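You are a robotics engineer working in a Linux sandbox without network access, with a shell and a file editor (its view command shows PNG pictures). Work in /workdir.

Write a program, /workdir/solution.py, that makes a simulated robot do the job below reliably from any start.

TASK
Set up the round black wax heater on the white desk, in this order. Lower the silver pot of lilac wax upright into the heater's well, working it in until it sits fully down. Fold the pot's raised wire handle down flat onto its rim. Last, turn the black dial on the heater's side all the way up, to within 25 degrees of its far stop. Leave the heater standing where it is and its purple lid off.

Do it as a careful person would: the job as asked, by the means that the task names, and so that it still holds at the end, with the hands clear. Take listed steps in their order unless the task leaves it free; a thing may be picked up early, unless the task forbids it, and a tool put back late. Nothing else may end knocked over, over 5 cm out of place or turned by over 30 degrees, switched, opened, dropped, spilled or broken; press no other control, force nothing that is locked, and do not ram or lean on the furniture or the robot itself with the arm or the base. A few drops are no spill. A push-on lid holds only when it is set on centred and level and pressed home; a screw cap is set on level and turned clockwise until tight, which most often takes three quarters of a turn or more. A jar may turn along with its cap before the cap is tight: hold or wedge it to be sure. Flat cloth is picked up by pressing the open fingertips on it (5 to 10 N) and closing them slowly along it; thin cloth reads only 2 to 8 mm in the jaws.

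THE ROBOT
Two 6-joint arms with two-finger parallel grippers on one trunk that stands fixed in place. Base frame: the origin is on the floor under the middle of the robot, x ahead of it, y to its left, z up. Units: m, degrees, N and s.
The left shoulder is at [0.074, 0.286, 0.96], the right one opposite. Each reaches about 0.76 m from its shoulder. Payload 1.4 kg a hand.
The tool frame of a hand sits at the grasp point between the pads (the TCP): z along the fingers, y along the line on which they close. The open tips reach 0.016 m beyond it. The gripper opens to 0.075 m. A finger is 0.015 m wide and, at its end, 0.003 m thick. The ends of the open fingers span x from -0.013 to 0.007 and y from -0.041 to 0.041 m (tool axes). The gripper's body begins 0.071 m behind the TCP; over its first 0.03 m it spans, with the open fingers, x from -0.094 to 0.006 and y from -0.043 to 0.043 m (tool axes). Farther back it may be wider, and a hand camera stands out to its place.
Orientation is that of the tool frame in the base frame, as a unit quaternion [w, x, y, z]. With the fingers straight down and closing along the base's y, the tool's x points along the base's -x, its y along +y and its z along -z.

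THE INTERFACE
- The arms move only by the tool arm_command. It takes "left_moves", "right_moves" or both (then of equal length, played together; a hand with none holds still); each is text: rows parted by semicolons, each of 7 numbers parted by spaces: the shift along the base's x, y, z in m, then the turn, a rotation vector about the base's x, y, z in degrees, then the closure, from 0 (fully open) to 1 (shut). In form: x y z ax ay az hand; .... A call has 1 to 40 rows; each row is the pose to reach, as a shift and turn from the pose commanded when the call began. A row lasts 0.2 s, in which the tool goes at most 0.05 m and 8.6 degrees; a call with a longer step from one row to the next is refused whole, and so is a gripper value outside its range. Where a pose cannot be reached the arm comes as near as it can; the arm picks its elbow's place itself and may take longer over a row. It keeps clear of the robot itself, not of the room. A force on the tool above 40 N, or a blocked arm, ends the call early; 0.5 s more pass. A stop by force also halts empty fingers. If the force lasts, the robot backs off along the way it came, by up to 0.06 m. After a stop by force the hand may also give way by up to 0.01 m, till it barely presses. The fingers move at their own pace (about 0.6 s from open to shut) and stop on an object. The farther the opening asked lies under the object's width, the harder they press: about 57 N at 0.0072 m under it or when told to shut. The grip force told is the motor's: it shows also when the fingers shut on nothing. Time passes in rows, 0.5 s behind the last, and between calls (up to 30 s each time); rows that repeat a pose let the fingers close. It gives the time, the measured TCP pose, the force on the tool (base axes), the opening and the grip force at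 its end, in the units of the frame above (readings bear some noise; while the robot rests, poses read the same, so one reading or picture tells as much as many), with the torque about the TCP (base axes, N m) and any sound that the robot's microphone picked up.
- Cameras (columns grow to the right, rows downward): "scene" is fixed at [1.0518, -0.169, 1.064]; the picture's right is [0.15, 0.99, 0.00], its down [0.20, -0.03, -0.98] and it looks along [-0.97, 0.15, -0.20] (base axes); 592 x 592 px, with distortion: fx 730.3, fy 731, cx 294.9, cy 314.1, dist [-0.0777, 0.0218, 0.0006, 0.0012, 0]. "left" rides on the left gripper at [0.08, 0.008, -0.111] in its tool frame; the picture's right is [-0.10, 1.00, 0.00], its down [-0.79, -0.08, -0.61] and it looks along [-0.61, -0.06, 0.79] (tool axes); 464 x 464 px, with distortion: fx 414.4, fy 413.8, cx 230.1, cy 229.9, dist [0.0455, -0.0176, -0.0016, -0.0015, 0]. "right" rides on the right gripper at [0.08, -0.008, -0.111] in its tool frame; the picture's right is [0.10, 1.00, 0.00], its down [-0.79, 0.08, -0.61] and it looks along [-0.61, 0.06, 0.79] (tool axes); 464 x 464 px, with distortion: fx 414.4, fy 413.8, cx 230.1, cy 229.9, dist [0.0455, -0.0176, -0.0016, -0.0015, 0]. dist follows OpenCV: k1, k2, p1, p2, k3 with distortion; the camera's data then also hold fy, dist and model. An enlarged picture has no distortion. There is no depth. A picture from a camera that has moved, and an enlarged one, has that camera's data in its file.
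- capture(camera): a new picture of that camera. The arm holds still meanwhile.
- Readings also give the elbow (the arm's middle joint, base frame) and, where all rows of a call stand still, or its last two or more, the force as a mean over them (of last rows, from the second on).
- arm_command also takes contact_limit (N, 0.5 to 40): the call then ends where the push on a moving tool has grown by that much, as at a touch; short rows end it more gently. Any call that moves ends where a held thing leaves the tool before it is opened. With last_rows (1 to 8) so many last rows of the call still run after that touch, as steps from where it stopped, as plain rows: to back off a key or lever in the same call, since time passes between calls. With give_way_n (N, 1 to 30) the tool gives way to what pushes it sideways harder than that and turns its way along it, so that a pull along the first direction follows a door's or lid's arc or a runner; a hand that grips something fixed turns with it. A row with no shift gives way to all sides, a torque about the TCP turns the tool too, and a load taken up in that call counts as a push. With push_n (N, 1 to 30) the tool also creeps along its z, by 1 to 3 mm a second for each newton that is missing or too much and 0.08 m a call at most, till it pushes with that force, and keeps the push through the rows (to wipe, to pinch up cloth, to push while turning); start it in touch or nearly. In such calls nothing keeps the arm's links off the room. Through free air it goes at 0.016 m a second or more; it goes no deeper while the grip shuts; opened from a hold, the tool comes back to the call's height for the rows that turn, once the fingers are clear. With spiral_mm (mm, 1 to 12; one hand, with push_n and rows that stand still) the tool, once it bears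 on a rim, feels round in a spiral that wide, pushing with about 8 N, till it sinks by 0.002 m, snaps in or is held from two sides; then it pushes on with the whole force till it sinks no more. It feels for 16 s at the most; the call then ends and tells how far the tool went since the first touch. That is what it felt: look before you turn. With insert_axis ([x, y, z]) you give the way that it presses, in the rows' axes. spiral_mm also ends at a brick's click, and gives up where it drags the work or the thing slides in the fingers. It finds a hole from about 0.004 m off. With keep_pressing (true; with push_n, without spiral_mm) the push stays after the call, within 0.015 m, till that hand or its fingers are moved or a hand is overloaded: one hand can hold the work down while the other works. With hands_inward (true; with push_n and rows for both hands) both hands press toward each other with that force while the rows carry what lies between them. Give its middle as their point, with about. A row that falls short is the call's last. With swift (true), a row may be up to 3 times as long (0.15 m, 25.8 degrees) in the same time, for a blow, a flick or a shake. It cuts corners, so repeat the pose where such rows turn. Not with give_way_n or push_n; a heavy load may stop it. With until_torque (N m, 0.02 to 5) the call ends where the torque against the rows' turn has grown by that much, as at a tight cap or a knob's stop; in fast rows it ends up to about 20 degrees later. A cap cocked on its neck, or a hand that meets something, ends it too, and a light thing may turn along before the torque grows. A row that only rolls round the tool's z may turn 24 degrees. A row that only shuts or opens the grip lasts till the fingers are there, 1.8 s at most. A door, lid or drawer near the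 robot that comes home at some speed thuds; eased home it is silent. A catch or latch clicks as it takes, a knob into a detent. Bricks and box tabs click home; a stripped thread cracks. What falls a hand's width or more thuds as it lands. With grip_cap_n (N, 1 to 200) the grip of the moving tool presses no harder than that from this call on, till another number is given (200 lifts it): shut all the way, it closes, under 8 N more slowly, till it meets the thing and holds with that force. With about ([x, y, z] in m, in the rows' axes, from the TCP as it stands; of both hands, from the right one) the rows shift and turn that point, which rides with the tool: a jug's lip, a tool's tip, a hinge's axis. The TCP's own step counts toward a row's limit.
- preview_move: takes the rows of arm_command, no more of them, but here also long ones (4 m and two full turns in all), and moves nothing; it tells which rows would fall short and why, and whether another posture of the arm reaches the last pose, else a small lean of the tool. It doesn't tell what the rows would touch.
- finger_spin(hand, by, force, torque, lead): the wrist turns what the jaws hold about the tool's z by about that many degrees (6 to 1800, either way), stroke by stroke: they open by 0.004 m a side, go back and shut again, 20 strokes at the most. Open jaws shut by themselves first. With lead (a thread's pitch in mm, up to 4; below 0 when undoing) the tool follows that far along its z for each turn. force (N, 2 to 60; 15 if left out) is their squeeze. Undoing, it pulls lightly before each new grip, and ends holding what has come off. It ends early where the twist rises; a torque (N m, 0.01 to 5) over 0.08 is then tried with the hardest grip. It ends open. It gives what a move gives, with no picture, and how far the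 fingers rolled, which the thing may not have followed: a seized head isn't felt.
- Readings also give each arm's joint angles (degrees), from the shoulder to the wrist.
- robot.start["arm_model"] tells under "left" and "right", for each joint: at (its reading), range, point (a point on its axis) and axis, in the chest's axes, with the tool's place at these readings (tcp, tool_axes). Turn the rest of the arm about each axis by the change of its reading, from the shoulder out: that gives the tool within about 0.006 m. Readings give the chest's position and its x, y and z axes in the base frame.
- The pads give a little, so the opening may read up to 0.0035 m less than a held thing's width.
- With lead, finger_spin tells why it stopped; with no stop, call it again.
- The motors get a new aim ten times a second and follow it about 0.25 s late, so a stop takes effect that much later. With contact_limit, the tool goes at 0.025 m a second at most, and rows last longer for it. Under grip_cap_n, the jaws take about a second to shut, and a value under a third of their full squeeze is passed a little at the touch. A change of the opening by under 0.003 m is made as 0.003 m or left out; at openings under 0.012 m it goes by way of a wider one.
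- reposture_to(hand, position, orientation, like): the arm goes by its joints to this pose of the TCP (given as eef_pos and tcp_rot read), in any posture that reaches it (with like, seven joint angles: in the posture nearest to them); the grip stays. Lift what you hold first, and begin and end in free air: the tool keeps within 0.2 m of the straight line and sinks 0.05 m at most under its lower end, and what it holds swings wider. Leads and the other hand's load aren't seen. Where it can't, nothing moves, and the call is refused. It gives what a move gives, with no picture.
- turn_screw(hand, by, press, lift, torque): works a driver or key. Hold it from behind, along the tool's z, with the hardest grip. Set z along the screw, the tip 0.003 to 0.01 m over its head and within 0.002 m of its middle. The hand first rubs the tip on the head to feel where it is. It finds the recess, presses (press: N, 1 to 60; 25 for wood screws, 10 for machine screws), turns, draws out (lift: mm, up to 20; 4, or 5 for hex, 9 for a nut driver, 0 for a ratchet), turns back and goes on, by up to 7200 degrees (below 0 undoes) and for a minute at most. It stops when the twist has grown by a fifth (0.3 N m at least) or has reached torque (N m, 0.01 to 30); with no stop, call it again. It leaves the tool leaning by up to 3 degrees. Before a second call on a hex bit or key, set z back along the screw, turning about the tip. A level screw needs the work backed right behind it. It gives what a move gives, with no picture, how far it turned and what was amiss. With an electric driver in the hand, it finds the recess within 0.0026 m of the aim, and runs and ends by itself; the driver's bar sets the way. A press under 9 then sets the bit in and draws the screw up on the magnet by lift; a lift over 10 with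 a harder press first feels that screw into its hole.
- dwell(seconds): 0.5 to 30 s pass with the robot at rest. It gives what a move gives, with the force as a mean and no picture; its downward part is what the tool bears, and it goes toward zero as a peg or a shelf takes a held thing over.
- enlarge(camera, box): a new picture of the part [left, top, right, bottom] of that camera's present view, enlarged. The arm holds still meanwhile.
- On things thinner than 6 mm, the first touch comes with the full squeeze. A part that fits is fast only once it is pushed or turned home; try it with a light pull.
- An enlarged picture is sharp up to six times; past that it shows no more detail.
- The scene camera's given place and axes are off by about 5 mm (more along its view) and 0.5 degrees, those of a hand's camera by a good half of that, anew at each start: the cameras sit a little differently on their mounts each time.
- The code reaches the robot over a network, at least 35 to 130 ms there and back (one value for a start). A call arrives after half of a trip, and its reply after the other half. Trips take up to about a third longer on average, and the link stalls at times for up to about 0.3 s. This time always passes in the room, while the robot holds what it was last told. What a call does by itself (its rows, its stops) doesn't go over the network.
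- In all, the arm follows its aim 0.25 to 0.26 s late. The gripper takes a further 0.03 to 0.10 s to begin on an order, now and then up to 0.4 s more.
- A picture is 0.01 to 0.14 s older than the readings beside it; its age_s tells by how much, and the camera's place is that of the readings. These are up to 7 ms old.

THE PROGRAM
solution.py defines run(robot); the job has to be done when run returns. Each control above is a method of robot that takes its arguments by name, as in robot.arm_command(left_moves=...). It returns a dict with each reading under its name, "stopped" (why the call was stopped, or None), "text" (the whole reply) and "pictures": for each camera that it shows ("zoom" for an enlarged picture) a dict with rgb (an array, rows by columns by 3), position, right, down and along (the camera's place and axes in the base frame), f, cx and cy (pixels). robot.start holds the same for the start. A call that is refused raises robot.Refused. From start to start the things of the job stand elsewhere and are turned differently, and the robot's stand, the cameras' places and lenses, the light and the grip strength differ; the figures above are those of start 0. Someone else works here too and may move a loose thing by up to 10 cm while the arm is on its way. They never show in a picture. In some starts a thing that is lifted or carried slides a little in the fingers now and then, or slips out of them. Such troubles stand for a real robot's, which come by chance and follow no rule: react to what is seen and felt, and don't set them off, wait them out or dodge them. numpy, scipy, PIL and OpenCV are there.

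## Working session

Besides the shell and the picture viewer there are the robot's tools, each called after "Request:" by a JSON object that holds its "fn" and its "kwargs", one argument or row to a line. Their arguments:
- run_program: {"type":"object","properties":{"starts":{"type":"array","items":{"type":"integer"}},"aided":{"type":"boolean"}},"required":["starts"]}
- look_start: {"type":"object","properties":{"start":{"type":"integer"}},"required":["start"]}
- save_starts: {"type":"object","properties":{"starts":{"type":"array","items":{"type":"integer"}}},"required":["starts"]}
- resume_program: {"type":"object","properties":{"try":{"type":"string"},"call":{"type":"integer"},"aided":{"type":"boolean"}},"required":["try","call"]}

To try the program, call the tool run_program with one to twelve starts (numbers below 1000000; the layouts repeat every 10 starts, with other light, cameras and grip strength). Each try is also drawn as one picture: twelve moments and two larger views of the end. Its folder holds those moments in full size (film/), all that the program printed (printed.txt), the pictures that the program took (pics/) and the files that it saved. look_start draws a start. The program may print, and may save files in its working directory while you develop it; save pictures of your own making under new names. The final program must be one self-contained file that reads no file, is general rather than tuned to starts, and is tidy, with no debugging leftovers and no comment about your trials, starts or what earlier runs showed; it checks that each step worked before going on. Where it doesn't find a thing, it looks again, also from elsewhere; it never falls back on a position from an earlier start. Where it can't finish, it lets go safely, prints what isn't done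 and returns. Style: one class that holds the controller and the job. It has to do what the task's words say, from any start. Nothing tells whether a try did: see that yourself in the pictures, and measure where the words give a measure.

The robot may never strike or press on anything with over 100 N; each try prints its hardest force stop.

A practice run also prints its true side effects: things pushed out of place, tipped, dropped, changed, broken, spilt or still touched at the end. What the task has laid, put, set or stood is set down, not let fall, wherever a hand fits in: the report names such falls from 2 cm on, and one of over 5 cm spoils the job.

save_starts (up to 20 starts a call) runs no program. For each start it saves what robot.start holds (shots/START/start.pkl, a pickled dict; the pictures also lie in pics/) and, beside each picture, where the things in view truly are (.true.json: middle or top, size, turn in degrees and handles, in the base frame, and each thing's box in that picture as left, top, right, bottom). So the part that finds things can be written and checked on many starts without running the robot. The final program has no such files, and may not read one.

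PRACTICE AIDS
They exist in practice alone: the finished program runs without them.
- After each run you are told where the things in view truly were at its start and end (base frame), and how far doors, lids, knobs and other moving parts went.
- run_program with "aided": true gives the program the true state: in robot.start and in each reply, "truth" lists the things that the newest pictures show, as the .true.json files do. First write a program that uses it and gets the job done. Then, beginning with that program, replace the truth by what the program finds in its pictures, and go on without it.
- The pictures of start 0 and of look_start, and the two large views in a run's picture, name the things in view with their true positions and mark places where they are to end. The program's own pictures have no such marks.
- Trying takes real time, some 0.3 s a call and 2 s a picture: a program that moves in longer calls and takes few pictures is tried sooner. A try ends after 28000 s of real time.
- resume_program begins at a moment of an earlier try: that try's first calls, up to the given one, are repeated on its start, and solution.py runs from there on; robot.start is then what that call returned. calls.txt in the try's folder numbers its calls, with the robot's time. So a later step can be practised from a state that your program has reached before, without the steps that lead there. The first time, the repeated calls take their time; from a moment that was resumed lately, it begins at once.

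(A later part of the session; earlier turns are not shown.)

View /workdir/view/m_a.png

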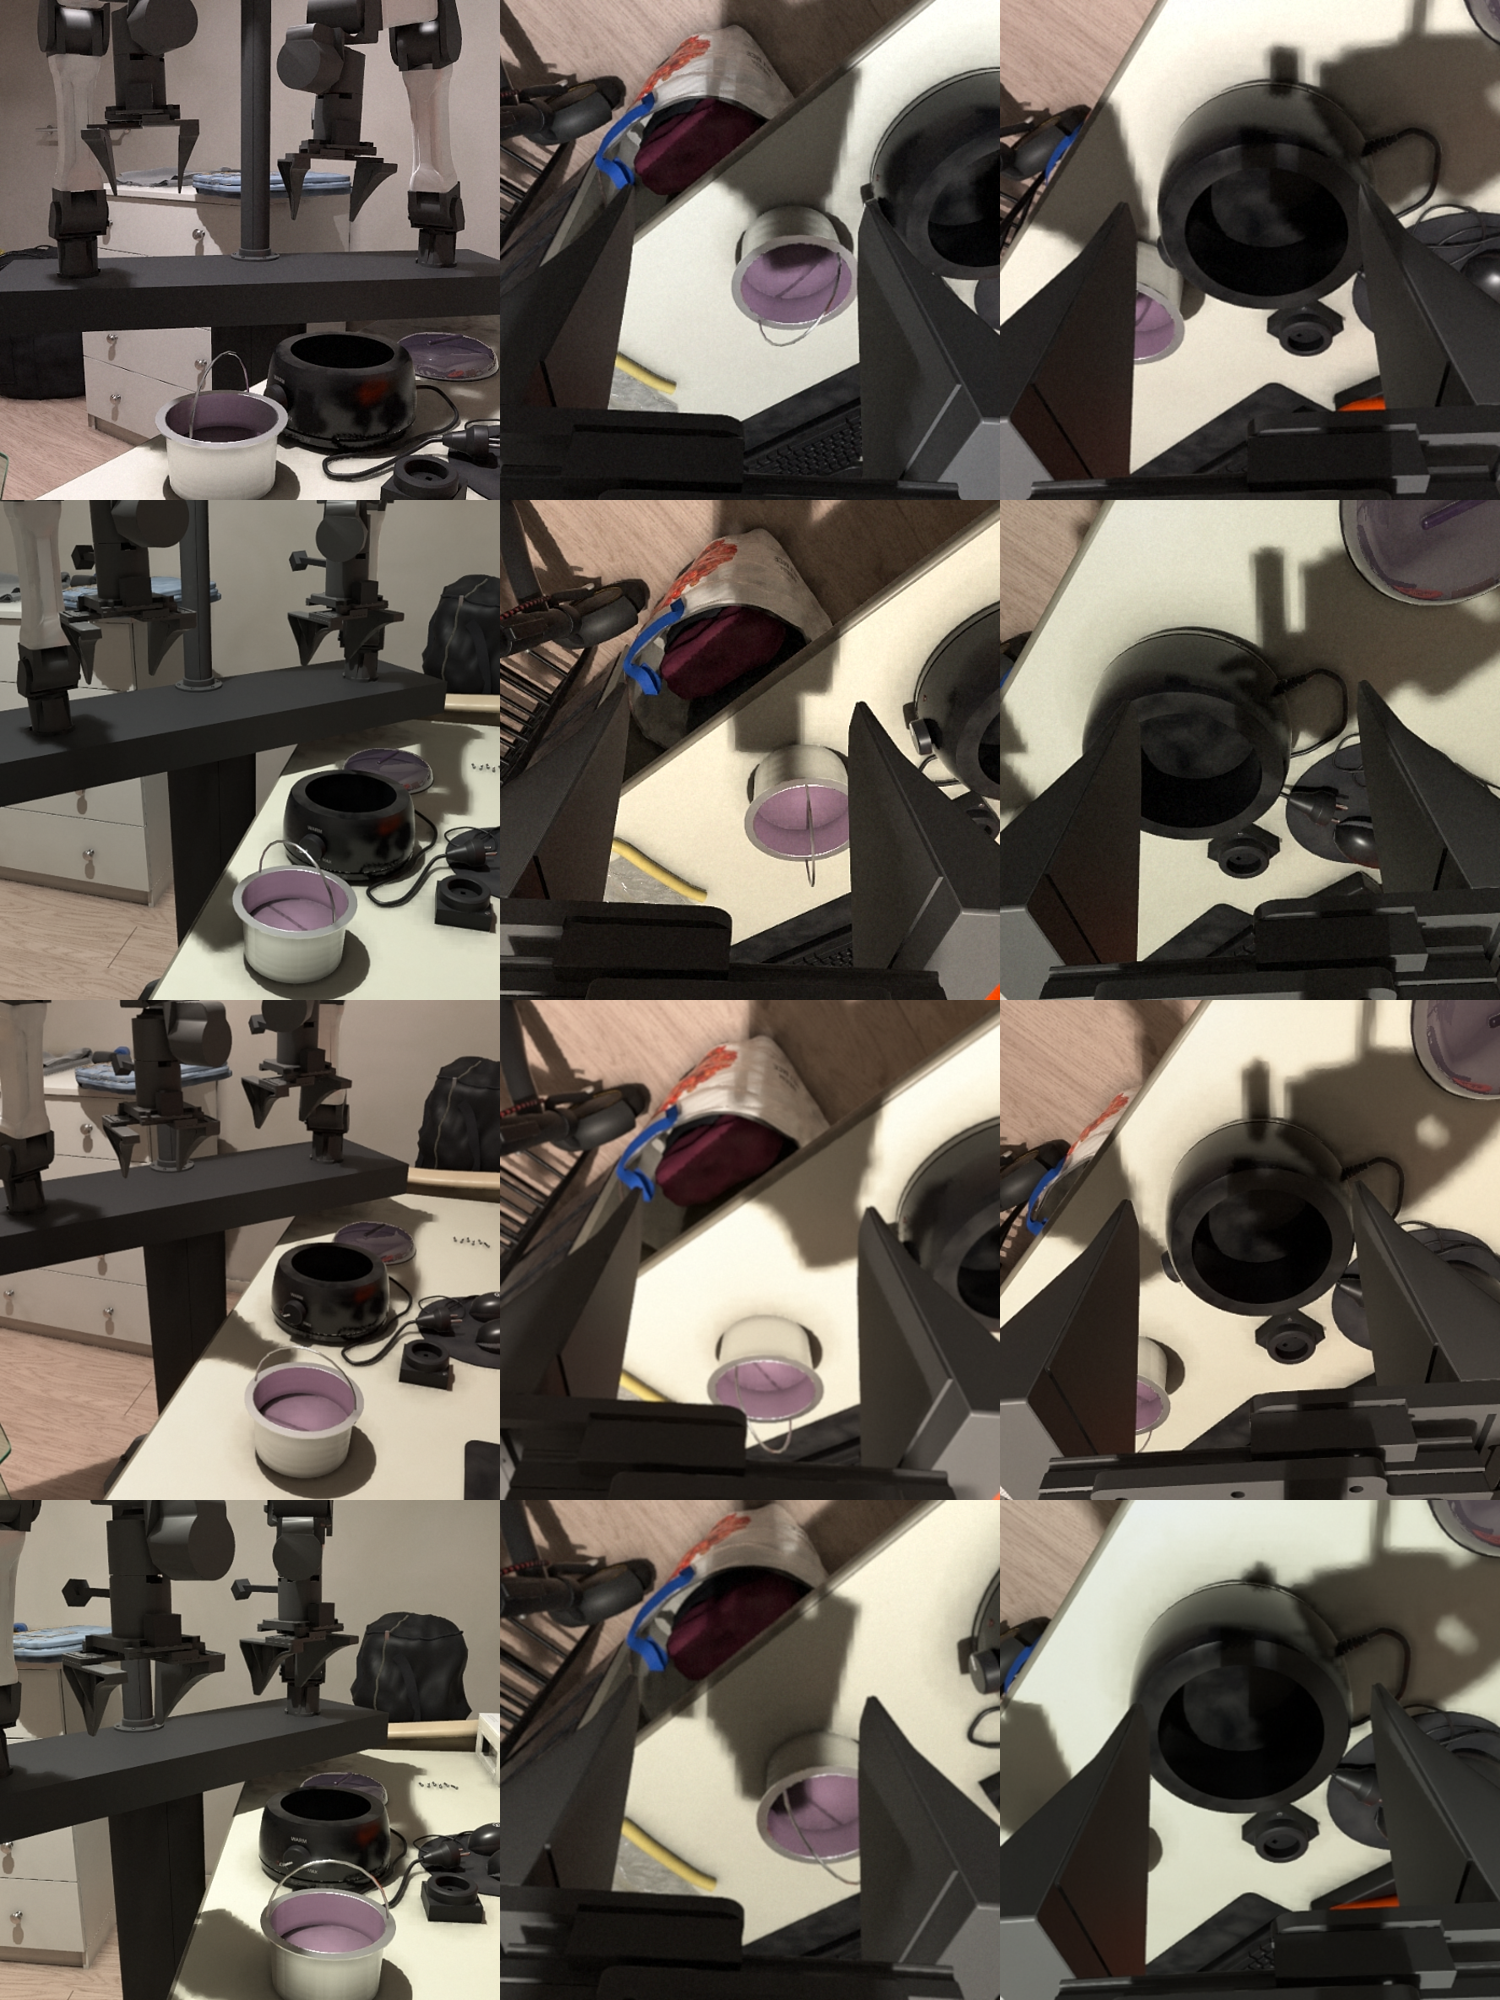

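View /workdir/view/m_b.png

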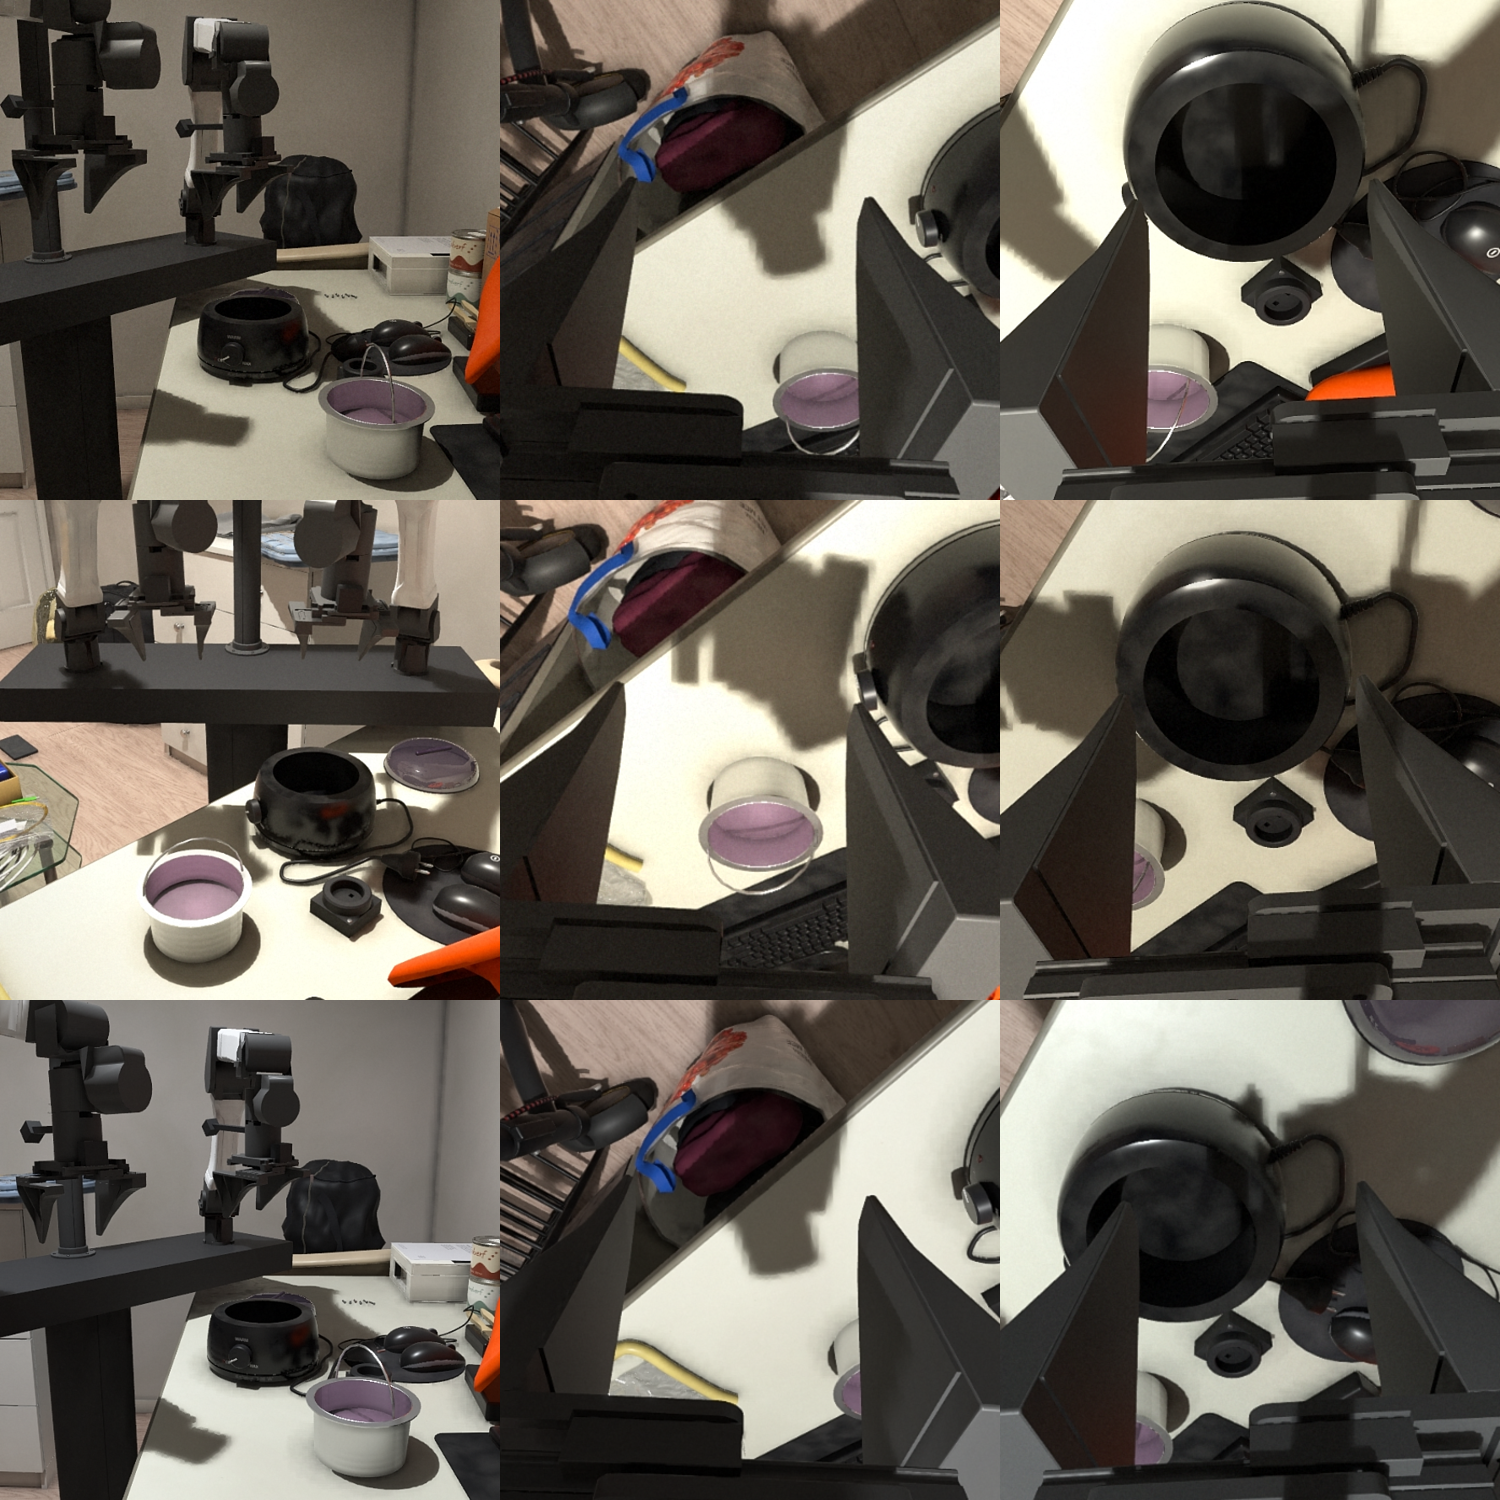

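View /workdir/view/m_c.png

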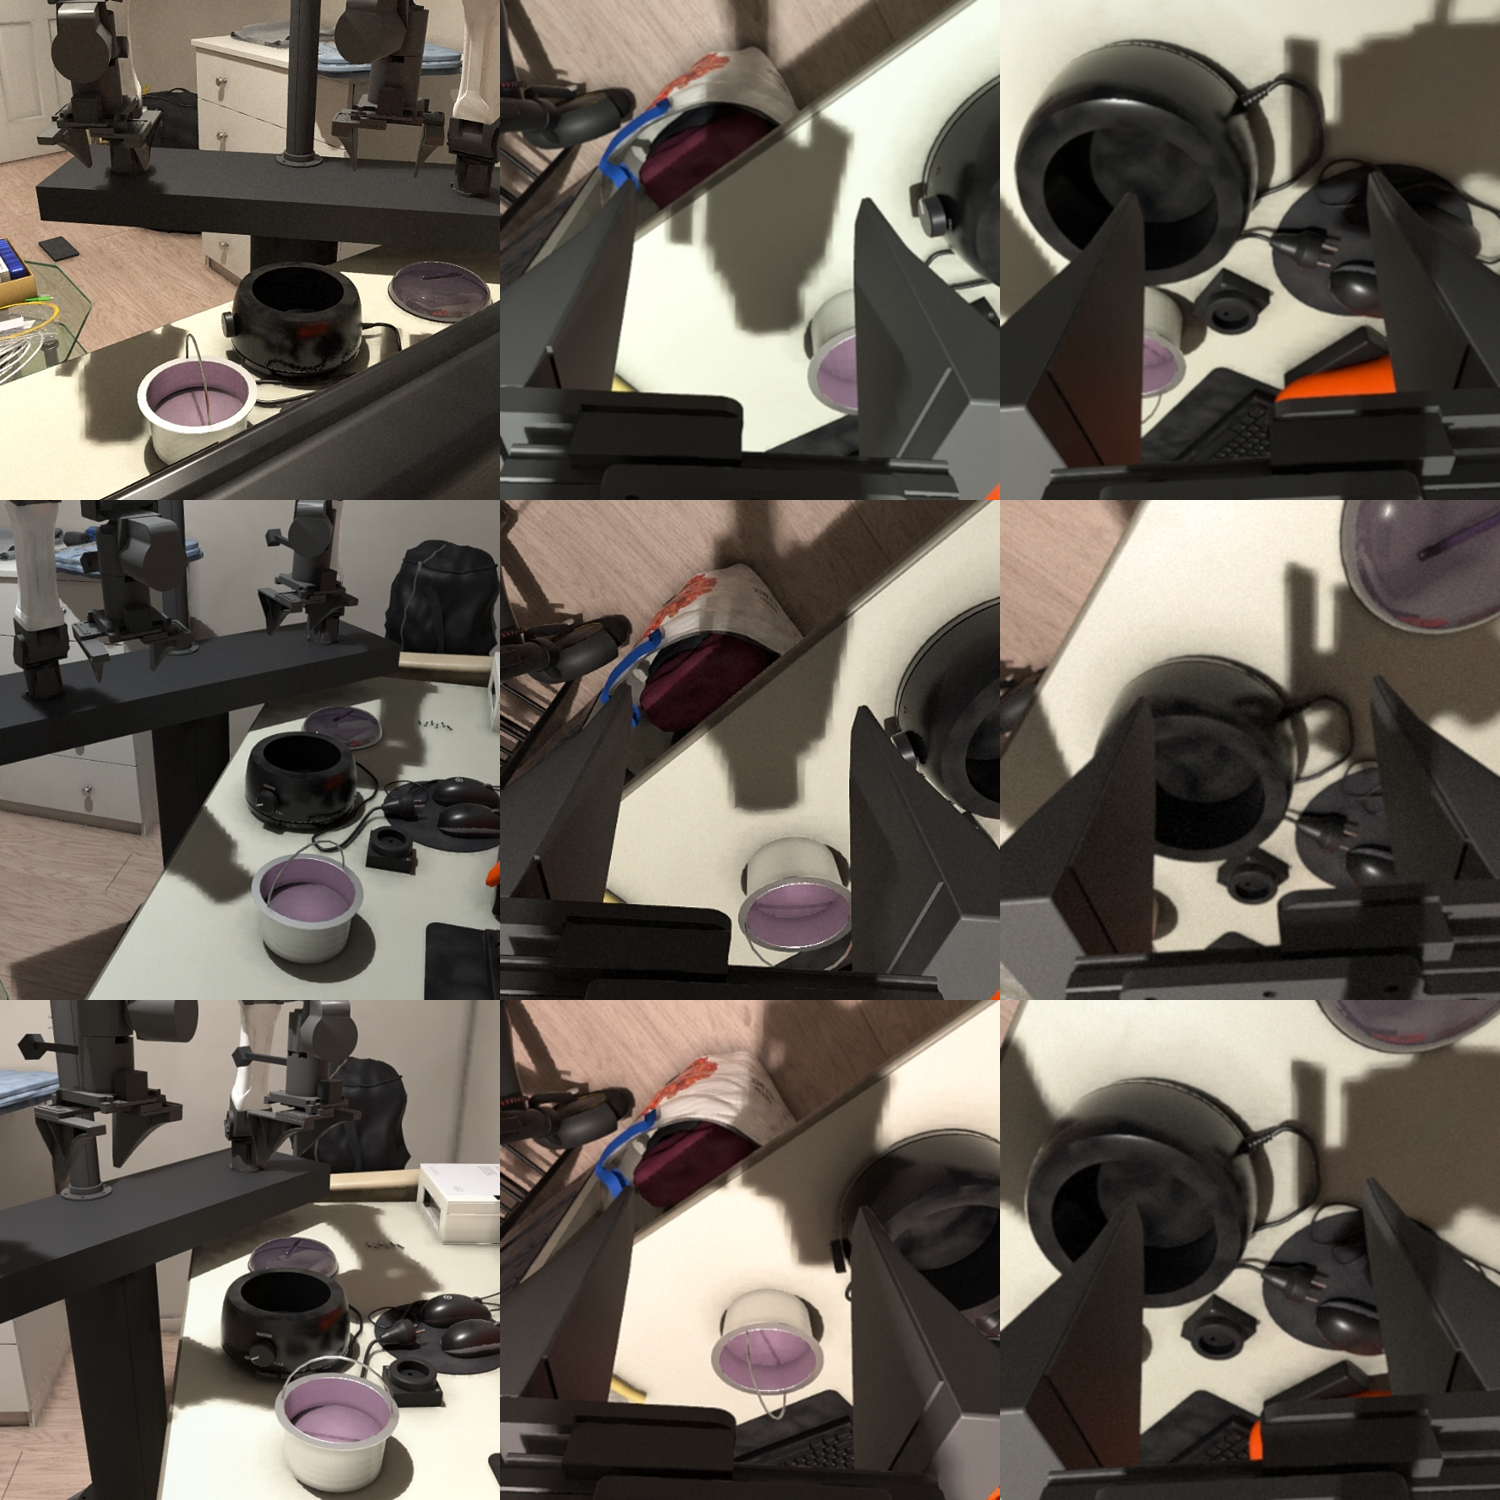

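```bash
cd /workdir; cat > tr.py <<'E'
import json,pickle,numpy as np
def truth(s):
    T={}
    for c in ('scene','left','right'):
        for t in json.load(open(f'shots/{s}/pics/000_{c}.true.json'))['things']:
            T.setdefault(t['name'],t)
    return T
def start(s): return pickle.load(open(f'shots/{s}/start.pkl','rb'))
if __name__=='__main__':
  for s in range(20):
    T=truth(s); d=start(s)
    print('---',s, 'cam',d['pictures']['scene']['position'], 'L',d['left_eef_pos'],'R',d['right_eef_pos'], d['chest position'])
    for n in ('wax pot','wax heater','wax heater well','pot handle','heater dial','wax heater lid'):
        t=T.get(n)
        if t: print('  ',n,{k:v for k,v in t.items() if k not in('name','box','moves')})
    print('  ',[n for n in T])
E
python3 tr.py | head -90
```

```text
--- 0 cam [ 1.0518 -0.169   1.064 ] L [0.2673, 0.0527, 0.9789] R [0.2767, -0.1864, 1.0171] [-0.0, 0.0, 0.9598]
   wax pot {'centre': [0.493, -0.115, 0.773], 'size': [0.11, 0.107, 0.066], 'yaw': 145.0, 'tilt': 0, 'foot_top_z': [0.74, 0.806]}
   wax heater {'centre': [0.382, 0.037, 0.783], 'size': [0.176, 0.176, 0.087], 'yaw': -45.0, 'tilt': 0, 'foot_top_z': [0.74, 0.827]}
   wax heater well {'top': [0.382, 0.037, 0.764], 'size': [0.112, 0.112], 'yaw': -45.0}
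   pot handle {'centre': [0.493, -0.115, 0.846], 'handles': [[0.493, -0.115, 0.868]], 'axis': [-0.82, 0.57, 0.0], 'pivot': [0.493, -0.115, 0.809], 'now': 90.0, 'shut_open': [0.0, 100.0]}
   heater dial {'centre': [0.42, -0.05, 0.786], 'handles': [[0.42, -0.05, 0.786]], 'axis': [-0.4, 0.91, 0.0], 'pivot': [0.417, -0.043, 0.786], 'now': 0.0, 'shut_open': [0.0, 240.0]}
   wax heater lid {'centre': [0.219, 0.247, 0.76], 'size': [0.155, 0.155, 0.04], 'yaw': -45.0, 'tilt': 0, 'foot_top_z': [0.74, 0.78]}
   ['wax pot', 'wax heater well', 'pot handle', 'heater dial', 'wax heater', 'wax heater lid', 'wax heater cord', 'wax heater plug', 'round mouse mat', 'mouse', 'mouse cord']
--- 1 cam [ 1.0064 -0.4852  1.1808] L [0.2677, 0.0577, 0.9799] R [0.2963, -0.2593, 1.0025] [-0.0001, -0.0001, 0.96]
   wax pot {'centre': [0.558, -0.177, 0.773], 'size': [0.11, 0.107, 0.066], 'yaw': -171.0, 'tilt': 0, 'foot_top_z': [0.74, 0.806]}
   wax heater {'centre': [0.417, 0.001, 0.783], 'size': [0.176, 0.176, 0.087], 'yaw': -45.0, 'tilt': 0, 'foot_top_z': [0.74, 0.827]}
   wax heater well {'top': [0.417, 0.001, 0.764], 'size': [0.112, 0.112], 'yaw': -45.0}
   pot handle {'centre': [0.558, -0.177, 0.846], 'handles': [[0.558, -0.177, 0.868]], 'axis': [-0.99, -0.15, 0.0], 'pivot': [0.558, -0.177, 0.809], 'now': 90.0, 'shut_open': [0.0, 100.0]}
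   heater dial {'centre': [0.455, -0.085, 0.786], 'handles': [[0.456, -0.086, 0.786]], 'axis': [-0.4, 0.91, 0.0], 'pivot': [0.452, -0.078, 0.786], 'now': 0.0, 'shut_open': [0.0, 240.0]}
   wax heater lid {'centre': [0.255, 0.212, 0.76], 'size': [0.155, 0.155, 0.04], 'yaw': -45.0, 'tilt': 0, 'foot_top_z': [0.74, 0.78]}
   ['wax pot', 'wax heater well', 'pot handle', 'heater dial', 'wax heater', 'wax heater lid', 'wax heater cord', 'wax heater plug', 'screw', 'round mouse mat', 'mouse', 'mouse cord', 'silver striped mouse']
--- 2 cam [ 1.0681 -0.3941  1.2172] L [0.2669, 0.0544, 1.0166] R [0.2961, -0.1515, 0.9793] [-0.0001, -0.0, 0.9599]
   wax pot {'centre': [0.639, -0.113, 0.773], 'size': [0.11, 0.107, 0.066], 'yaw': -143.0, 'tilt': 0, 'foot_top_z': [0.74, 0.806]}
   wax heater {'centre': [0.417, 0.072, 0.783], 'size': [0.176, 0.176, 0.087], 'yaw': -45.0, 'tilt': 0, 'foot_top_z': [0.74, 0.827]}
   wax heater well {'top': [0.417, 0.072, 0.764], 'size': [0.112, 0.112], 'yaw': -45.0}
   pot handle {'centre': [0.639, -0.113, 0.846], 'handles': [[0.639, -0.113, 0.868]], 'axis': [-0.8, -0.6, 0.0], 'pivot': [0.639, -0.113, 0.809], 'now': 90.0, 'shut_open': [0.0, 100.0]}
   heater dial {'centre': [0.455, -0.014, 0.786], 'handles': [[0.456, -0.015, 0.786]], 'axis': [-0.4, 0.91, 0.0], 'pivot': [0.452, -0.007, 0.786], 'now': 0.0, 'shut_open': [0.0, 240.0]}
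   wax heater lid {'centre': [0.254, 0.283, 0.76], 'size': [0.155, 0.155, 0.04], 'yaw': -45.0, 'tilt': 0, 'foot_top_z': [0.74, 0.78]}
   ['wax pot', 'wax heater well', 'pot handle', 'heater dial', 'wax heater', 'wax heater lid', 'wax heater cord', 'wax heater plug', 'round mouse mat']
--- 3 cam [ 0.9421 -0.5372  1.1251] L [0.2697, 0.0443, 0.9802] R [0.3504, -0.2303, 0.9794] [0.0001, 0.0001, 0.9601]
   wax pot {'centre': [0.566, -0.146, 0.773], 'size': [0.11, 0.107, 0.066], 'yaw': 49.0, 'tilt': 0, 'foot_top_z': [0.74, 0.806]}
   wax heater {'centre': [0.382, 0.037, 0.783], 'size': [0.176, 0.176, 0.087], 'yaw': -45.0, 'tilt': 0, 'foot_top_z': [0.74, 0.827]}
   wax heater well {'top': [0.382, 0.037, 0.764], 'size': [0.112, 0.112], 'yaw': -45.0}
   pot handle {'centre': [0.566, -0.146, 0.846], 'handles': [[0.566, -0.146, 0.868]], 'axis': [0.65, 0.76, 0.0], 'pivot': [0.566, -0.146, 0.809], 'now': 90.0, 'shut_open': [0.0, 100.0]}
   heater dial {'centre': [0.42, -0.05, 0.786], 'handles': [[0.42, -0.05, 0.786]], 'axis': [-0.4, 0.91, 0.0], 'pivot': [0.417, -0.043, 0.786], 'now': 0.0, 'shut_open': [0.0, 240.0]}
   wax heater lid {'centre': [0.219, 0.247, 0.76], 'size': [0.155, 0.155, 0.04], 'yaw': -45.0, 'tilt': 0, 'foot_top_z': [0.74, 0.78]}
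   ['wax pot', 'wax heater well', 'pot handle', 'heater dial', 'wax heater', 'wax heater lid', 'wax heater cord', 'wax heater plug', 'round mouse mat', 'mouse', 'silver striped mouse', 'mouse cord', 'scooter handlebar']
--- 4 cam [ 0.9607 -0.5475  1.1006] L [0.315, 0.1063, 0.9803] R [0.2945, -0.1567, 1.0084] [0.0001, 0.0, 0.9603]
   wax pot {'centre': [0.665, -0.006, 0.773], 'size': [0.11, 0.107, 0.066], 'yaw': 138.0, 'tilt': 0, 'foot_top_z': [0.74, 0.806]}
   wax heater {'centre': [0.382, 0.107, 0.783], 'size': [0.176, 0.176, 0.087], 'yaw': -45.0, 'tilt': 0, 'foot_top_z': [0.74, 0.827]}
   wax heater well {'top': [0.382, 0.107, 0.764], 'size': [0.112, 0.112], 'yaw': -45.0}
   pot handle {'centre': [0.665, -0.006, 0.846], 'handles': [[0.665, -0.006, 0.868]], 'axis': [-0.74, 0.67, 0.0], 'pivot': [0.665, -0.006, 0.809], 'now': 90.0, 'shut_open': [0.0, 100.0]}
   heater dial {'centre': [0.42, 0.021, 0.786], 'handles': [[0.42, 0.02, 0.786]], 'axis': [-0.4, 0.91, 0.0], 'pivot': [0.417, 0.028, 0.786], 'now': 0.0, 'shut_open': [0.0, 240.0]}
   wax heater lid {'centre': [0.219, 0.318, 0.76], 'size': [0.155, 0.155, 0.04], 'yaw': -45.0, 'tilt': 0, 'foot_top_z': [0.74, 0.78]}
   ['wax pot', 'wax heater well', 'pot handle', 'heater dial', 'wax heater', 'wax heater cord', 'wax heater plug', 'wax heater lid', 'round mouse mat', 'mouse', 'silver striped mouse', 'mouse cord']
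--- 5 cam [1.1119 0.0422 1.2539] L [0.3078, 0.1249, 0.9799] R [0.3162, -0.1029, 0.9795] [-0.0002, 0.0001, 0.9598]
   wax pot {'centre': [0.596, -0.04, 0.773], 'size': [0.11, 0.107, 0.066], 'yaw': -67.0, 'tilt': 0, 'foot_top_z': [0.74, 0.806]}
   wax heater {'centre': [0.382, 0.108, 0.783], 'size': [0.176, 0.176, 0.087], 'yaw': -45.0, 'tilt': 0, 'foot_top_z': [0.74, 0.827]}
   wax heater well {'top': [0.382, 0.108, 0.764], 'size': [0.112, 0.112], 'yaw': -45.0}
   pot handle {'centre': [0.596, -0.04, 0.846], 'handles': [[0.596, -0.04, 0.868]], 'axis': [0.39, -0.92, 0.0], 'pivot': [0.596, -0.04, 0.809], 'now': 90.0, 'shut_open': [0.0, 100.0]}
   heater dial {'centre': [0.42, 0.021, 0.786], 'handles': [[0.42, 0.021, 0.786]], 'axis': [-0.4, 0.91, 0.0], 'pivot': [0.417, 0.028, 0.786], 'now': 0.0, 'shut_open': [0.0, 240.0]}
   wax heater lid {'centre': [0.219, 0.318, 0.76], 'size': [0.155, 0.155, 0.04], 'yaw': -45.0, 'tilt': 0, 'foot_top_z': [0.74, 0.78]}
   ['wax pot', 'wax heater well', 'pot handle', 'heater dial', 'wax heater', 'wax heater cord', 'wax heater lid', 'wax heater plug', 'round mouse mat', 'mouse', 'silver striped mouse', 'mouse cord']
--- 6 cam [ 1.0261 -0.5545  1.0915] L [0.3147, 0.1089, 0.9803] R [0.3373, -0.203, 0.9794] [0.0, -0.0, 0.96]
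   wax pot {'centre': [0.682, -0.041, 0.773], 'size': [0.11, 0.107, 0.066], 'yaw': 158.0, 'tilt': 0, 'foot_top_z': [0.74, 0.806]}
   wax heater {'centre': [0.417, 0.072, 0.783], 'size': [0.176, 0.176, 0.087], 'yaw': -45.0, 'tilt': 0, 'foot_top_z': [0.74, 0.827]}
   wax heater well {'top': [0.417, 0.072, 0.764], 'size': [0.112, 0.112], 'yaw': -45.0}
   pot handle {'centre': [0.682, -0.041, 0.846], 'handles': [[0.682, -0.041, 0.868]], 'axis': [-0.93, 0.37, 0.0], 'pivot': [0.682, -0.041, 0.809], 'now': 90.0, 'shut_open': [0.0, 100.0]}
   heater dial {'centre': [0.455, -0.014, 0.786], 'handles': [[0.456, -0.015, 0.786]], 'axis': [-0.4, 0.91, 0.0], 'pivot': [0.452, -0.007, 0.786], 'now': 0.0, 'shut_open': [0.0, 240.0]}
   wax heater lid {'centre': [0.255, 0.283, 0.76], 'size': [0.155, 0.155, 0.04], 'yaw': -45.0, 'tilt': 0, 'foot_top_z': [0.74, 0.78]}
   ['wax pot', 'wax heater well', 'pot handle', 'heater dial', 'wax heater', 'wax heater lid', 'wax heater cord', 'wax heater plug', 'round mouse mat', 'mouse', 'mouse cord', 'silver striped mouse', 'scooter handlebar']
--- 7 cam [1.0907 0.0814 1.2405] L [0.3014, 0.1402, 0.9792] R [0.3376, -0.2041, 0.9784] [0.0001, -0.0, 0.96]
   wax pot {'centre': [0.581, -0.052, 0.773], 'size': [0.11, 0.107, 0.066], 'yaw': 25.0, 'tilt': 0, 'foot_top_z': [0.74, 0.806]}
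   wax heater {'centre': [0.382, 0.037, 0.783], 'size': [0.176, 0.176, 0.087], 'yaw': -45.0, 'tilt': 0, 'foot_top_z': [0.74, 0.827]}
   wax heater well {'top': [0.382, 0.037, 0.764], 'size': [0.112, 0.112], 'yaw': -45.0}
   pot handle {'centre': [0.581, -0.052, 0.846], 'handles': [[0.581, -0.052, 0.868]], 'axis': [0.91, 0.42, 0.0], 'pivot': [0.581, -0.052, 0.809], 'now': 90.0, 'shut_open': [0.0, 100.0]}
   heater dial {'centre': [0.42, -0.05, 0.786], 'handles': [[0.42, -0.05, 0.786]], 'axis': [-0.4, 0.91, 0.0], 'pivot': [0.417, -0.043, 0.786], 'now': 0.0, 'shut_open': [0.0, 240.0]}
   wax heater lid {'centre': [0.219, 0.247, 0.76], 'size': [0.155, 0.155, 0.04], 'yaw': -45.0, 'tilt': 0, 'foot_top_z': [0.74, 0.78]}
   ['wax pot', 'wax heater well', 'pot handle', 'heater dial', 'wax heater', 'wax heater lid', 'wax heater cord', 'wax heater plug', 'mouse', 'round mouse mat', 'mouse cord', 'silver striped mouse', 'scooter handlebar']
--- 8 cam [ 1.0721 -0.4685  1.2622] L [0.2632, 0.069, 0.98] R [0.3208, -0.231, 0.9796] [0.0, -0.0, 0.96]
   wax pot {'centre': [0.657, -0.153, 0.773], 'size': [0.11, 0.107, 0.066], 'yaw': 96.0, 'tilt': 0, 'foot_top_z': [0.74, 0.806]}
   wax heater {'centre': [0.417, 0.001, 0.783], 'size': [0.176, 0.176, 0.087], 'yaw': -45.0, 'tilt': 0, 'foot_top_z': [0.74, 0.827]}
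   wax heater well {'top': [0.417, 0.001, 0.764], 'size': [0.112, 0.112], 'yaw': -45.0}
   pot handle {'centre': [0.657, -0.153, 0.846], 'handles': [[0.657, -0.153, 0.868]], 'axis': [-0.11, 0.99, 0.0], 'pivot': [0.657, -0.153, 0.809], 'now': 90.0, 'shut_open': [0.0, 100.0]}
   heater dial {'centre': [0.455, -0.085, 0.786], 'handles': [[0.456, -0.086, 0.786]], 'axis': [-0.4, 0.91, 0.0], 'pivot': [0.452, -0.078, 0.786], 'now': 0.0, 'shut_open': [0.0, 240.0]}
   wax heater lid {'centre': [0.255, 0.212, 0.76], 'size': [0.155, 0.155, 0.04], 'yaw': -45.0, 'tilt': 0, 'foot_top_z': [0.74, 0.78]}
   ['wax pot', 'wax heater well', 'pot handle', 'heater dial', 'wax heater lid', 'wax heater', 'wax heater cord', 'wax heater plug', 'mouse', 'round mouse mat', 'mouse cord', 'silver striped mouse']
--- 9 cam [ 0.9133 -0.5827  1.2234] L [0.3163, 0.1019, 0.9801] R [0.2774, -0.1858, 1.0195] [-0.0001, -0.0, 0.96]
   wax pot {'centre': [0.602, -0.131, 0.773], 'size': [0.11, 0.107, 0.066], 'yaw': 31.0, 'tilt': 0, 'foot_top_z': [0.74, 0.806]}
   wax heater {'centre': [0.417, 0.001, 0.783], 'size': [0.176, 0.176, 0.087], 'yaw': -45.0, 'tilt': 0, 'foot_top_z': [0.74, 0.827]}
   wax heater well {'top': [0.417, 0.001, 0.764], 'size': [0.112, 0.112], 'yaw': -45.0}
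   pot handle {'centre': [0.602, -0.131, 0.846], 'handles': [[0.602, -0.131, 0.868]], 'axis': [0.86, 0.52, 0.0], 'pivot': [0.602, -0.131, 0.809], 'now': 90.0, 'shut_open': [0.0, 100.0]}
   heater dial {'centre': [0.455, -0.085, 0.786], 'handles': [[0.456, -0.086, 0.786]], 'axis': [-0.4, 0.91, 0.0], 'pivot': [0.452, -0.078, 0.786], 'now': 0.0, 'shut_open': [0.0, 240.0]}
   wax heater lid {'centre': [0.255, 0.212, 0.76], 'size': [0.155, 0.155, 0.04], 'yaw': -45.0, 'tilt': 0, 'foot_top_z': [0.74, 0.78]}
   ['wax pot', 'wax heater well', 'pot handle', 'heater dial', 'wax heater lid', 'wax heater', 'wax heater cord', 'wax heater plug', 'mouse', 'round mouse mat', 'mouse cord', 'silver striped mouse', 'screw', 'narrow paint brush']
--- 10 cam [ 1.0289 -0.242   1.0942] L [0.2672, 0.0517, 0.9793] R [0.3408, -0.2471, 0.9791] [-0.0001, -0.0, 0.96]
   wax pot {'centre': [0.493, -0.115, 0.773], 'size': [0.11, 0.107, 0.066], 'yaw': 145.0, 'tilt': 0, 'foot_top_z': [0.74, 0.806]}
   wax heater {'centre': [0.382, 0.037, 0.783], 'size': [0.176, 0.176, 0.087], 'yaw': -45.0, 'tilt': 0, 'foot_top_z': [0.74, 0.827]}
   wax heater well {'top': [0.382, 0.037, 0.764], 'size': [0.112, 0.112], 'yaw': -45.0}
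   pot handle {'centre': [0.493, -0.115, 0.846], 'handles': [[0.493, -0.115, 0.868]], 'axis': [-0.82, 0.57, 0.0], 'pivot': [0.493, -0.115, 0.809], 'now': 90.0, 'shut_open': [0.0, 100.0]}
   heater dial {'centre': [0.42, -0.05, 0.786], 'handles': [[0.42, -0.05, 0.786]], 'axis': [-0.4, 0.91, 0.0], 'pivot': [0.417, -0.043, 0.786], 'now': 0.0, 'shut_open': [0.0, 240.0]}
   wax heater lid {'centre': [0.219, 0.247, 0.76], 'size': [0.155, 0.155, 0.04], 'yaw': -45.0, 'tilt': 0, 'foot_top_z': [0.74, 0.78]}
   ['wax pot', 'wax heater well', 'pot handle', 'heater dial', 'wax heater', 'wax heater lid', 'wax heater cord', 'wax heater plug', 'round mouse mat', 'mouse', 'scooter handlebar', 'mouse cord']
--- 11 cam [ 1.0165 -0.4306  1.2255] L [0.2682, 0.0562, 1.0082] R [0.3077, -0.2459, 0.979] [0.0001, 0.0001, 0.9601]
   wax pot {'centre': [0.558, -0.177, 0.773], 'size': [0.11, 0.107, 0.066], 'yaw': -171.0, 'tilt': 0, 'foot_top_z': [0.74, 0.806]}
```

```bash
cd /workdir; cat > kin.py <<'E'
import numpy as np
from scipy.spatial.transform import Rotation as Rot
def unit(v): v=np.asarray(v,float); return v/np.linalg.norm(v)
def rot(axis,deg): return Rot.from_rotvec(unit(axis)*np.radians(deg)).as_matrix()
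class Arm:
    def __init__(s,m,chest):
        k=[0,1,3,4,5,6]; s.k=k
        s.at=np.array(m['at'])[k]; s.rng=np.array(m['range'])[k]
        s.pt=np.array(m['point'])[k]+chest; s.ax=np.array([unit(m['axis'][i]) for i in k])
        s.tcp=np.array(m['tcp'])+chest; s.R=Rot.from_matrix(np.array(m['tool_axes']).T).as_matrix()
    def fk(s,q,full=False):
        R=np.eye(3);t=np.zeros(3);P=[];A=[]
        for i in range(6):
            P.append(R@s.pt[i]+t);A.append(R@s.ax[i])
            r=rot(s.ax[i],q[i]-s.at[i]); t=t+R@(s.pt[i]-r@s.pt[i]); R=R@r
        p=R@s.tcp+t
        return (p,R@s.R,np.array(P),np.array(A)) if full else (p,R@s.R)
    def ik(s,p,R,q=None,n=60):
        q=s.at.copy() if q is None else np.array(q,float)
        for _ in range(n):
            pp,RR,P,A=s.fk(q,True)
            e=np.r_[p-pp,0.2*Rot.from_matrix(R@RR.T).as_rotvec()]
            if np.linalg.norm(e)<1e-4: break
            J=np.vstack([np.cross(A,pp-P).T,0.2*A.T])
            dq=np.degrees(np.linalg.solve(J.T@J+1e-4*np.eye(6),J.T@e))
            dq*=min(1,20/np.abs(dq).max())
            q=np.clip(q+dq,s.rng[:,0],s.rng[:,1])
        return q,np.linalg.norm(e)
def frame(z,y):
    z=unit(z);y=unit(y-z*(y@z));return np.c_[np.cross(y,z),y,z]
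def hdir(a): return np.array([np.cos(np.radians(a)),np.sin(np.radians(a)),0])
Z=np.array([0,0,1.])
def pose(az,tilt,roll=0):
    return rot(Z,az)@rot([0,1,0],-tilt)@np.diag([-1.,1,-1])@rot(Z,roll)
E
cat > t1.py <<'E'
from kin import *; from tr import *
d=start(0); np.set_printoptions(precision=3,suppress=True,linewidth=150)
A={h:Arm(d['arm_model'][h],np.array(d['chest position'])) for h in('left','right')}
for s in range(10):
    T=truth(s); p=np.array(T['pot handle']['handles'][0]); yaw=T['wax pot']['yaw']
    print('start',s,p,yaw)
    for h in A:
        a=A[h]; out=[]
        for az in (yaw,yaw+180):
            az=(az+180)%360-180
            for tilt in range(-70,71,10):
                q,e=a.ik(p,pose(az,tilt)); q2,e2=a.ik(p+[0,0,0.1],pose(az,tilt),q)
                if e<1e-3: out.append(f"{az:.0f}/{tilt}{'' if e2<1e-3 else '*'}(e{q[2]:.0f})")
        print('  ',h,' '.join(out))
E
python3 t1.py
```

```text
start 0 [ 0.493 -0.115  0.868] 145.0
   left -35/30*(e14) -35/40(e59) -35/50(e78) -35/60(e92) -35/70(e101)
   right 145/-60(e104) 145/-50(e101) 145/-40(e97) 145/-30(e92) 145/-20(e86) 145/-10(e79) 145/0*(e71) -35/0*(e44) -35/10*(e59) -35/20(e70) -35/30(e79) -35/40(e87) -35/50(e94) -35/60(e100) -35/70(e106)
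start 1 [ 0.558 -0.177  0.868] -171.0
   left 
   right 9/10*(e14) 9/20(e59) 9/30(e79) 9/40(e95) 9/50(e108) 9/60(e119) 9/70(e127)
start 2 [ 0.639 -0.113  0.868] -143.0
   left 
   right 37/40*(e51) 37/50(e72) 37/60(e86) 37/70(e96)
start 3 [ 0.566 -0.146  0.868] 49.0
   left 
   right 49/20*(e45) 49/30(e67) 49/40(e83) 49/50(e95) 49/60(e106) 49/70(e114)
start 4 [ 0.665 -0.006  0.868] 138.0
   left -42/50*(e14) -42/60(e55) -42/70(e70)
   right 
start 5 [ 0.596 -0.04   0.868] -67.0
   left -67/50*(e45) -67/60(e65) -67/70(e77)
   right 
start 6 [ 0.682 -0.041  0.868] 158.0
   left -22/60*(e33) -22/70(e56)
   right -22/70*(e42)
start 7 [ 0.581 -0.052  0.868] 25.0
   left 25/70*(e39)
   right 25/30*(e47) 25/40(e71) 25/50(e88) 25/60(e100) 25/70(e109)
start 8 [ 0.657 -0.153  0.868] 96.0
   left 
   right 
start 9 [ 0.602 -0.131  0.868] 31.0
   left 
   right 31/30*(e52) 31/40(e74) 31/50(e89) 31/60(e101) 31/70(e110)
```

```bash
cd /workdir; cat > devbase.py <<'E'
import pickle
class Dev:
    def __init__(s,robot):
        s.r=robot; s.st=robot.start; s.n=0; s.truth={}; s.note(robot.start)
        chest=np.array(robot.start['chest position'])
        m=robot.start.get('arm_model') or ARM_MODEL
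        s.arm={h:Arm(m[h],chest) for h in('left','right')}
        s.g={h:(0.0 if s.st[h+'_width']>0.07 else 1.0) for h in s.arm}
    def note(s,r):
        s.st={**s.st,**r}
        for t in r.get('truth') or []:
            if isinstance(t,dict): s.truth[t['name']]=t
        return r
    def pose(s,h):
        w,x,y,z=s.st[h+'_tcp_rot']; return np.array(s.st[h+'_eef_pos']),Rot.from_quat([x,y,z,w]).as_matrix()
    def q(s,h): return np.array(s.st[h+'_joint angles'])[[0,1,3,4,5,6]]
    def path(s,h,poses,g=None,hold=1,step=0.03,turn=8,ref=None,**kw):
        p0,R0=ref or s.pose(h); rows=[]; pa,Ra=p0,R0
        if g is not None: s.g[h]=g
        for pb,Rb in poses:
            rv=Rot.from_matrix(Rb@Ra.T).as_rotvec()
            n=max(1,int(np.ceil(max(np.linalg.norm(pb-pa)/step,np.degrees(np.linalg.norm(rv))/turn))))
            for i in range(1,n+1):
                R=Rot.from_rotvec(rv*i/n).as_matrix()@Ra
                rows.append(np.r_[pa+(pb-pa)*i/n-p0,Rot.from_matrix(R@R0.T).as_rotvec(degrees=True),s.g[h]])
            pa,Ra=pb,Rb
        rows+= [rows[-1]]*hold
        txt='; '.join(' '.join(f'{v:.4f}' for v in r) for r in rows[:40])
        r=s.note(s.r.arm_command(**{h+'_moves':txt},**kw))
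        p,R=s.pose(h)
        print(f"[{s.st['clock']:.1f}] {h} rows {len(rows)} at",np.round(p,4),'err mm',np.round((p-pb)*1e3,1),'deg',np.round(Rot.from_matrix(R@Rb.T).as_rotvec(degrees=True),1),'F',s.st[h+'_force'],'T',s.st[h+'_ft_torque'],'w',s.st[h+'_width'],'gf',s.st[h+'_grip_force'],'q',s.q(h),'STOP '+str(r['stopped']) if r['stopped'] else '',r.get('sound',''))
        return r
    def go(s,h,p,R=None,fix=0,**kw):
        p=np.array(p,float); R=s.pose(h)[1] if R is None else R
        r=s.path(h,[(p,R)],**kw)
        for _ in range(fix): r=s.path(h,[(p,R)])
        return r
    def grip(s,h,g,n=4,**kw):
        return s.path(h,[s.pose(h)],g=g,hold=n,**kw)
    def snap(s,cam,name,box=None):
        r=s.note(s.r.capture(camera=cam) if box is None else s.r.enlarge(camera=cam,box=[int(v) for v in box]))
        pic=r['pictures']['zoom' if box is not None else cam]
        pickle.dump({'pic':pic,'st':{k:v for k,v in s.st.items() if k not in('pictures','text')},'truth':dict(s.truth),'box':box},open(f'{name}.pkl','wb'))
        return pic
    def zoom(s,cam,name,P,size,pic=None):
        pic=pic or s.st0pic(cam)
        d=np.array(P)-pic['position']; z=d@pic['along']
        u=pic['cx']+pic['f']*(d@pic['right'])/z; v=pic['cy']+pic['f']*(d@pic['down'])/z; h=pic['f']*size/2/z
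        W=pic['rgb'].shape[0]
        u=np.clip(u,h,W-h); v=np.clip(v,h,W-h)
        return s.snap(cam,name,[u-h,v-h,u+h,v+h])
    def st0pic(s,cam):
        if not hasattr(s,'scene'): s.scene=s.r.capture(camera='scene')['pictures']['scene']
        return s.scene
np.set_printoptions(precision=4,suppress=True,linewidth=200)
E
python3 - <<'E'
from tr import *
open('/workdir/armmodel.py','w').write('ARM_MODEL='+repr(start(0)['arm_model'])+'\n')
E
cat > mk.sh <<'E'
cat kin.py armmodel.py devbase.py $1 > solution.py
E
cat > e1.py <<'E'
def run(robot):
    d=Dev(robot); T=d.truth
    print(type(robot.start['truth']), list(T))
    pot=np.array(T['wax pot']['centre']); H=np.array(T['wax heater']['centre']); D=np.array(T['heater dial']['centre'])
    d.zoom('scene','s_pot',pot+[0,0,0.03],0.16)
    d.zoom('scene','s_heat',H,0.22)
    d.zoom('scene','s_dial',D,0.09)
    r=d.go('left',[0.27,0.3,1.05],pose(0,0))
    print(r['text']); print(r.keys(), r['pictures'].keys())
    d.go('right',pot+[-0.06,-0.01,0.19],pose(10,20),fix=1)
    p=d.snap('right','h_pot')
    d.snap('scene','s1')
    d.zoom('right','hz_pot',pot+[0,0,0.04],0.15,p)
    d.go('right',pot+[-0.07,-0.01,0.11],pose(10,30),fix=1)
    p=d.snap('right','h_pot2')
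    d.zoom('right','hz_pot2',pot+[0,0,0.04],0.15,p)
    d.go('right',H+[-0.0,-0.0,0.16],pose(40,10),fix=1)
    p=d.snap('right','h_heat')
    a=np.degrees(np.arctan2(0.91,-0.4))
    d.go('right',D+0.06*hdir(a+180)+[0,0,0.1],pose(a,30),fix=1)
    d.go('right',D+0.04*hdir(a+180)+[0,0,0.03],pose(a,40),fix=1)
    p=d.snap('right','h_dial')
    d.zoom('right','hz_dial',D,0.07,p)
    d.snap('scene','s2')
E
sh mk.sh e1.py
```

```text
(no output)
```

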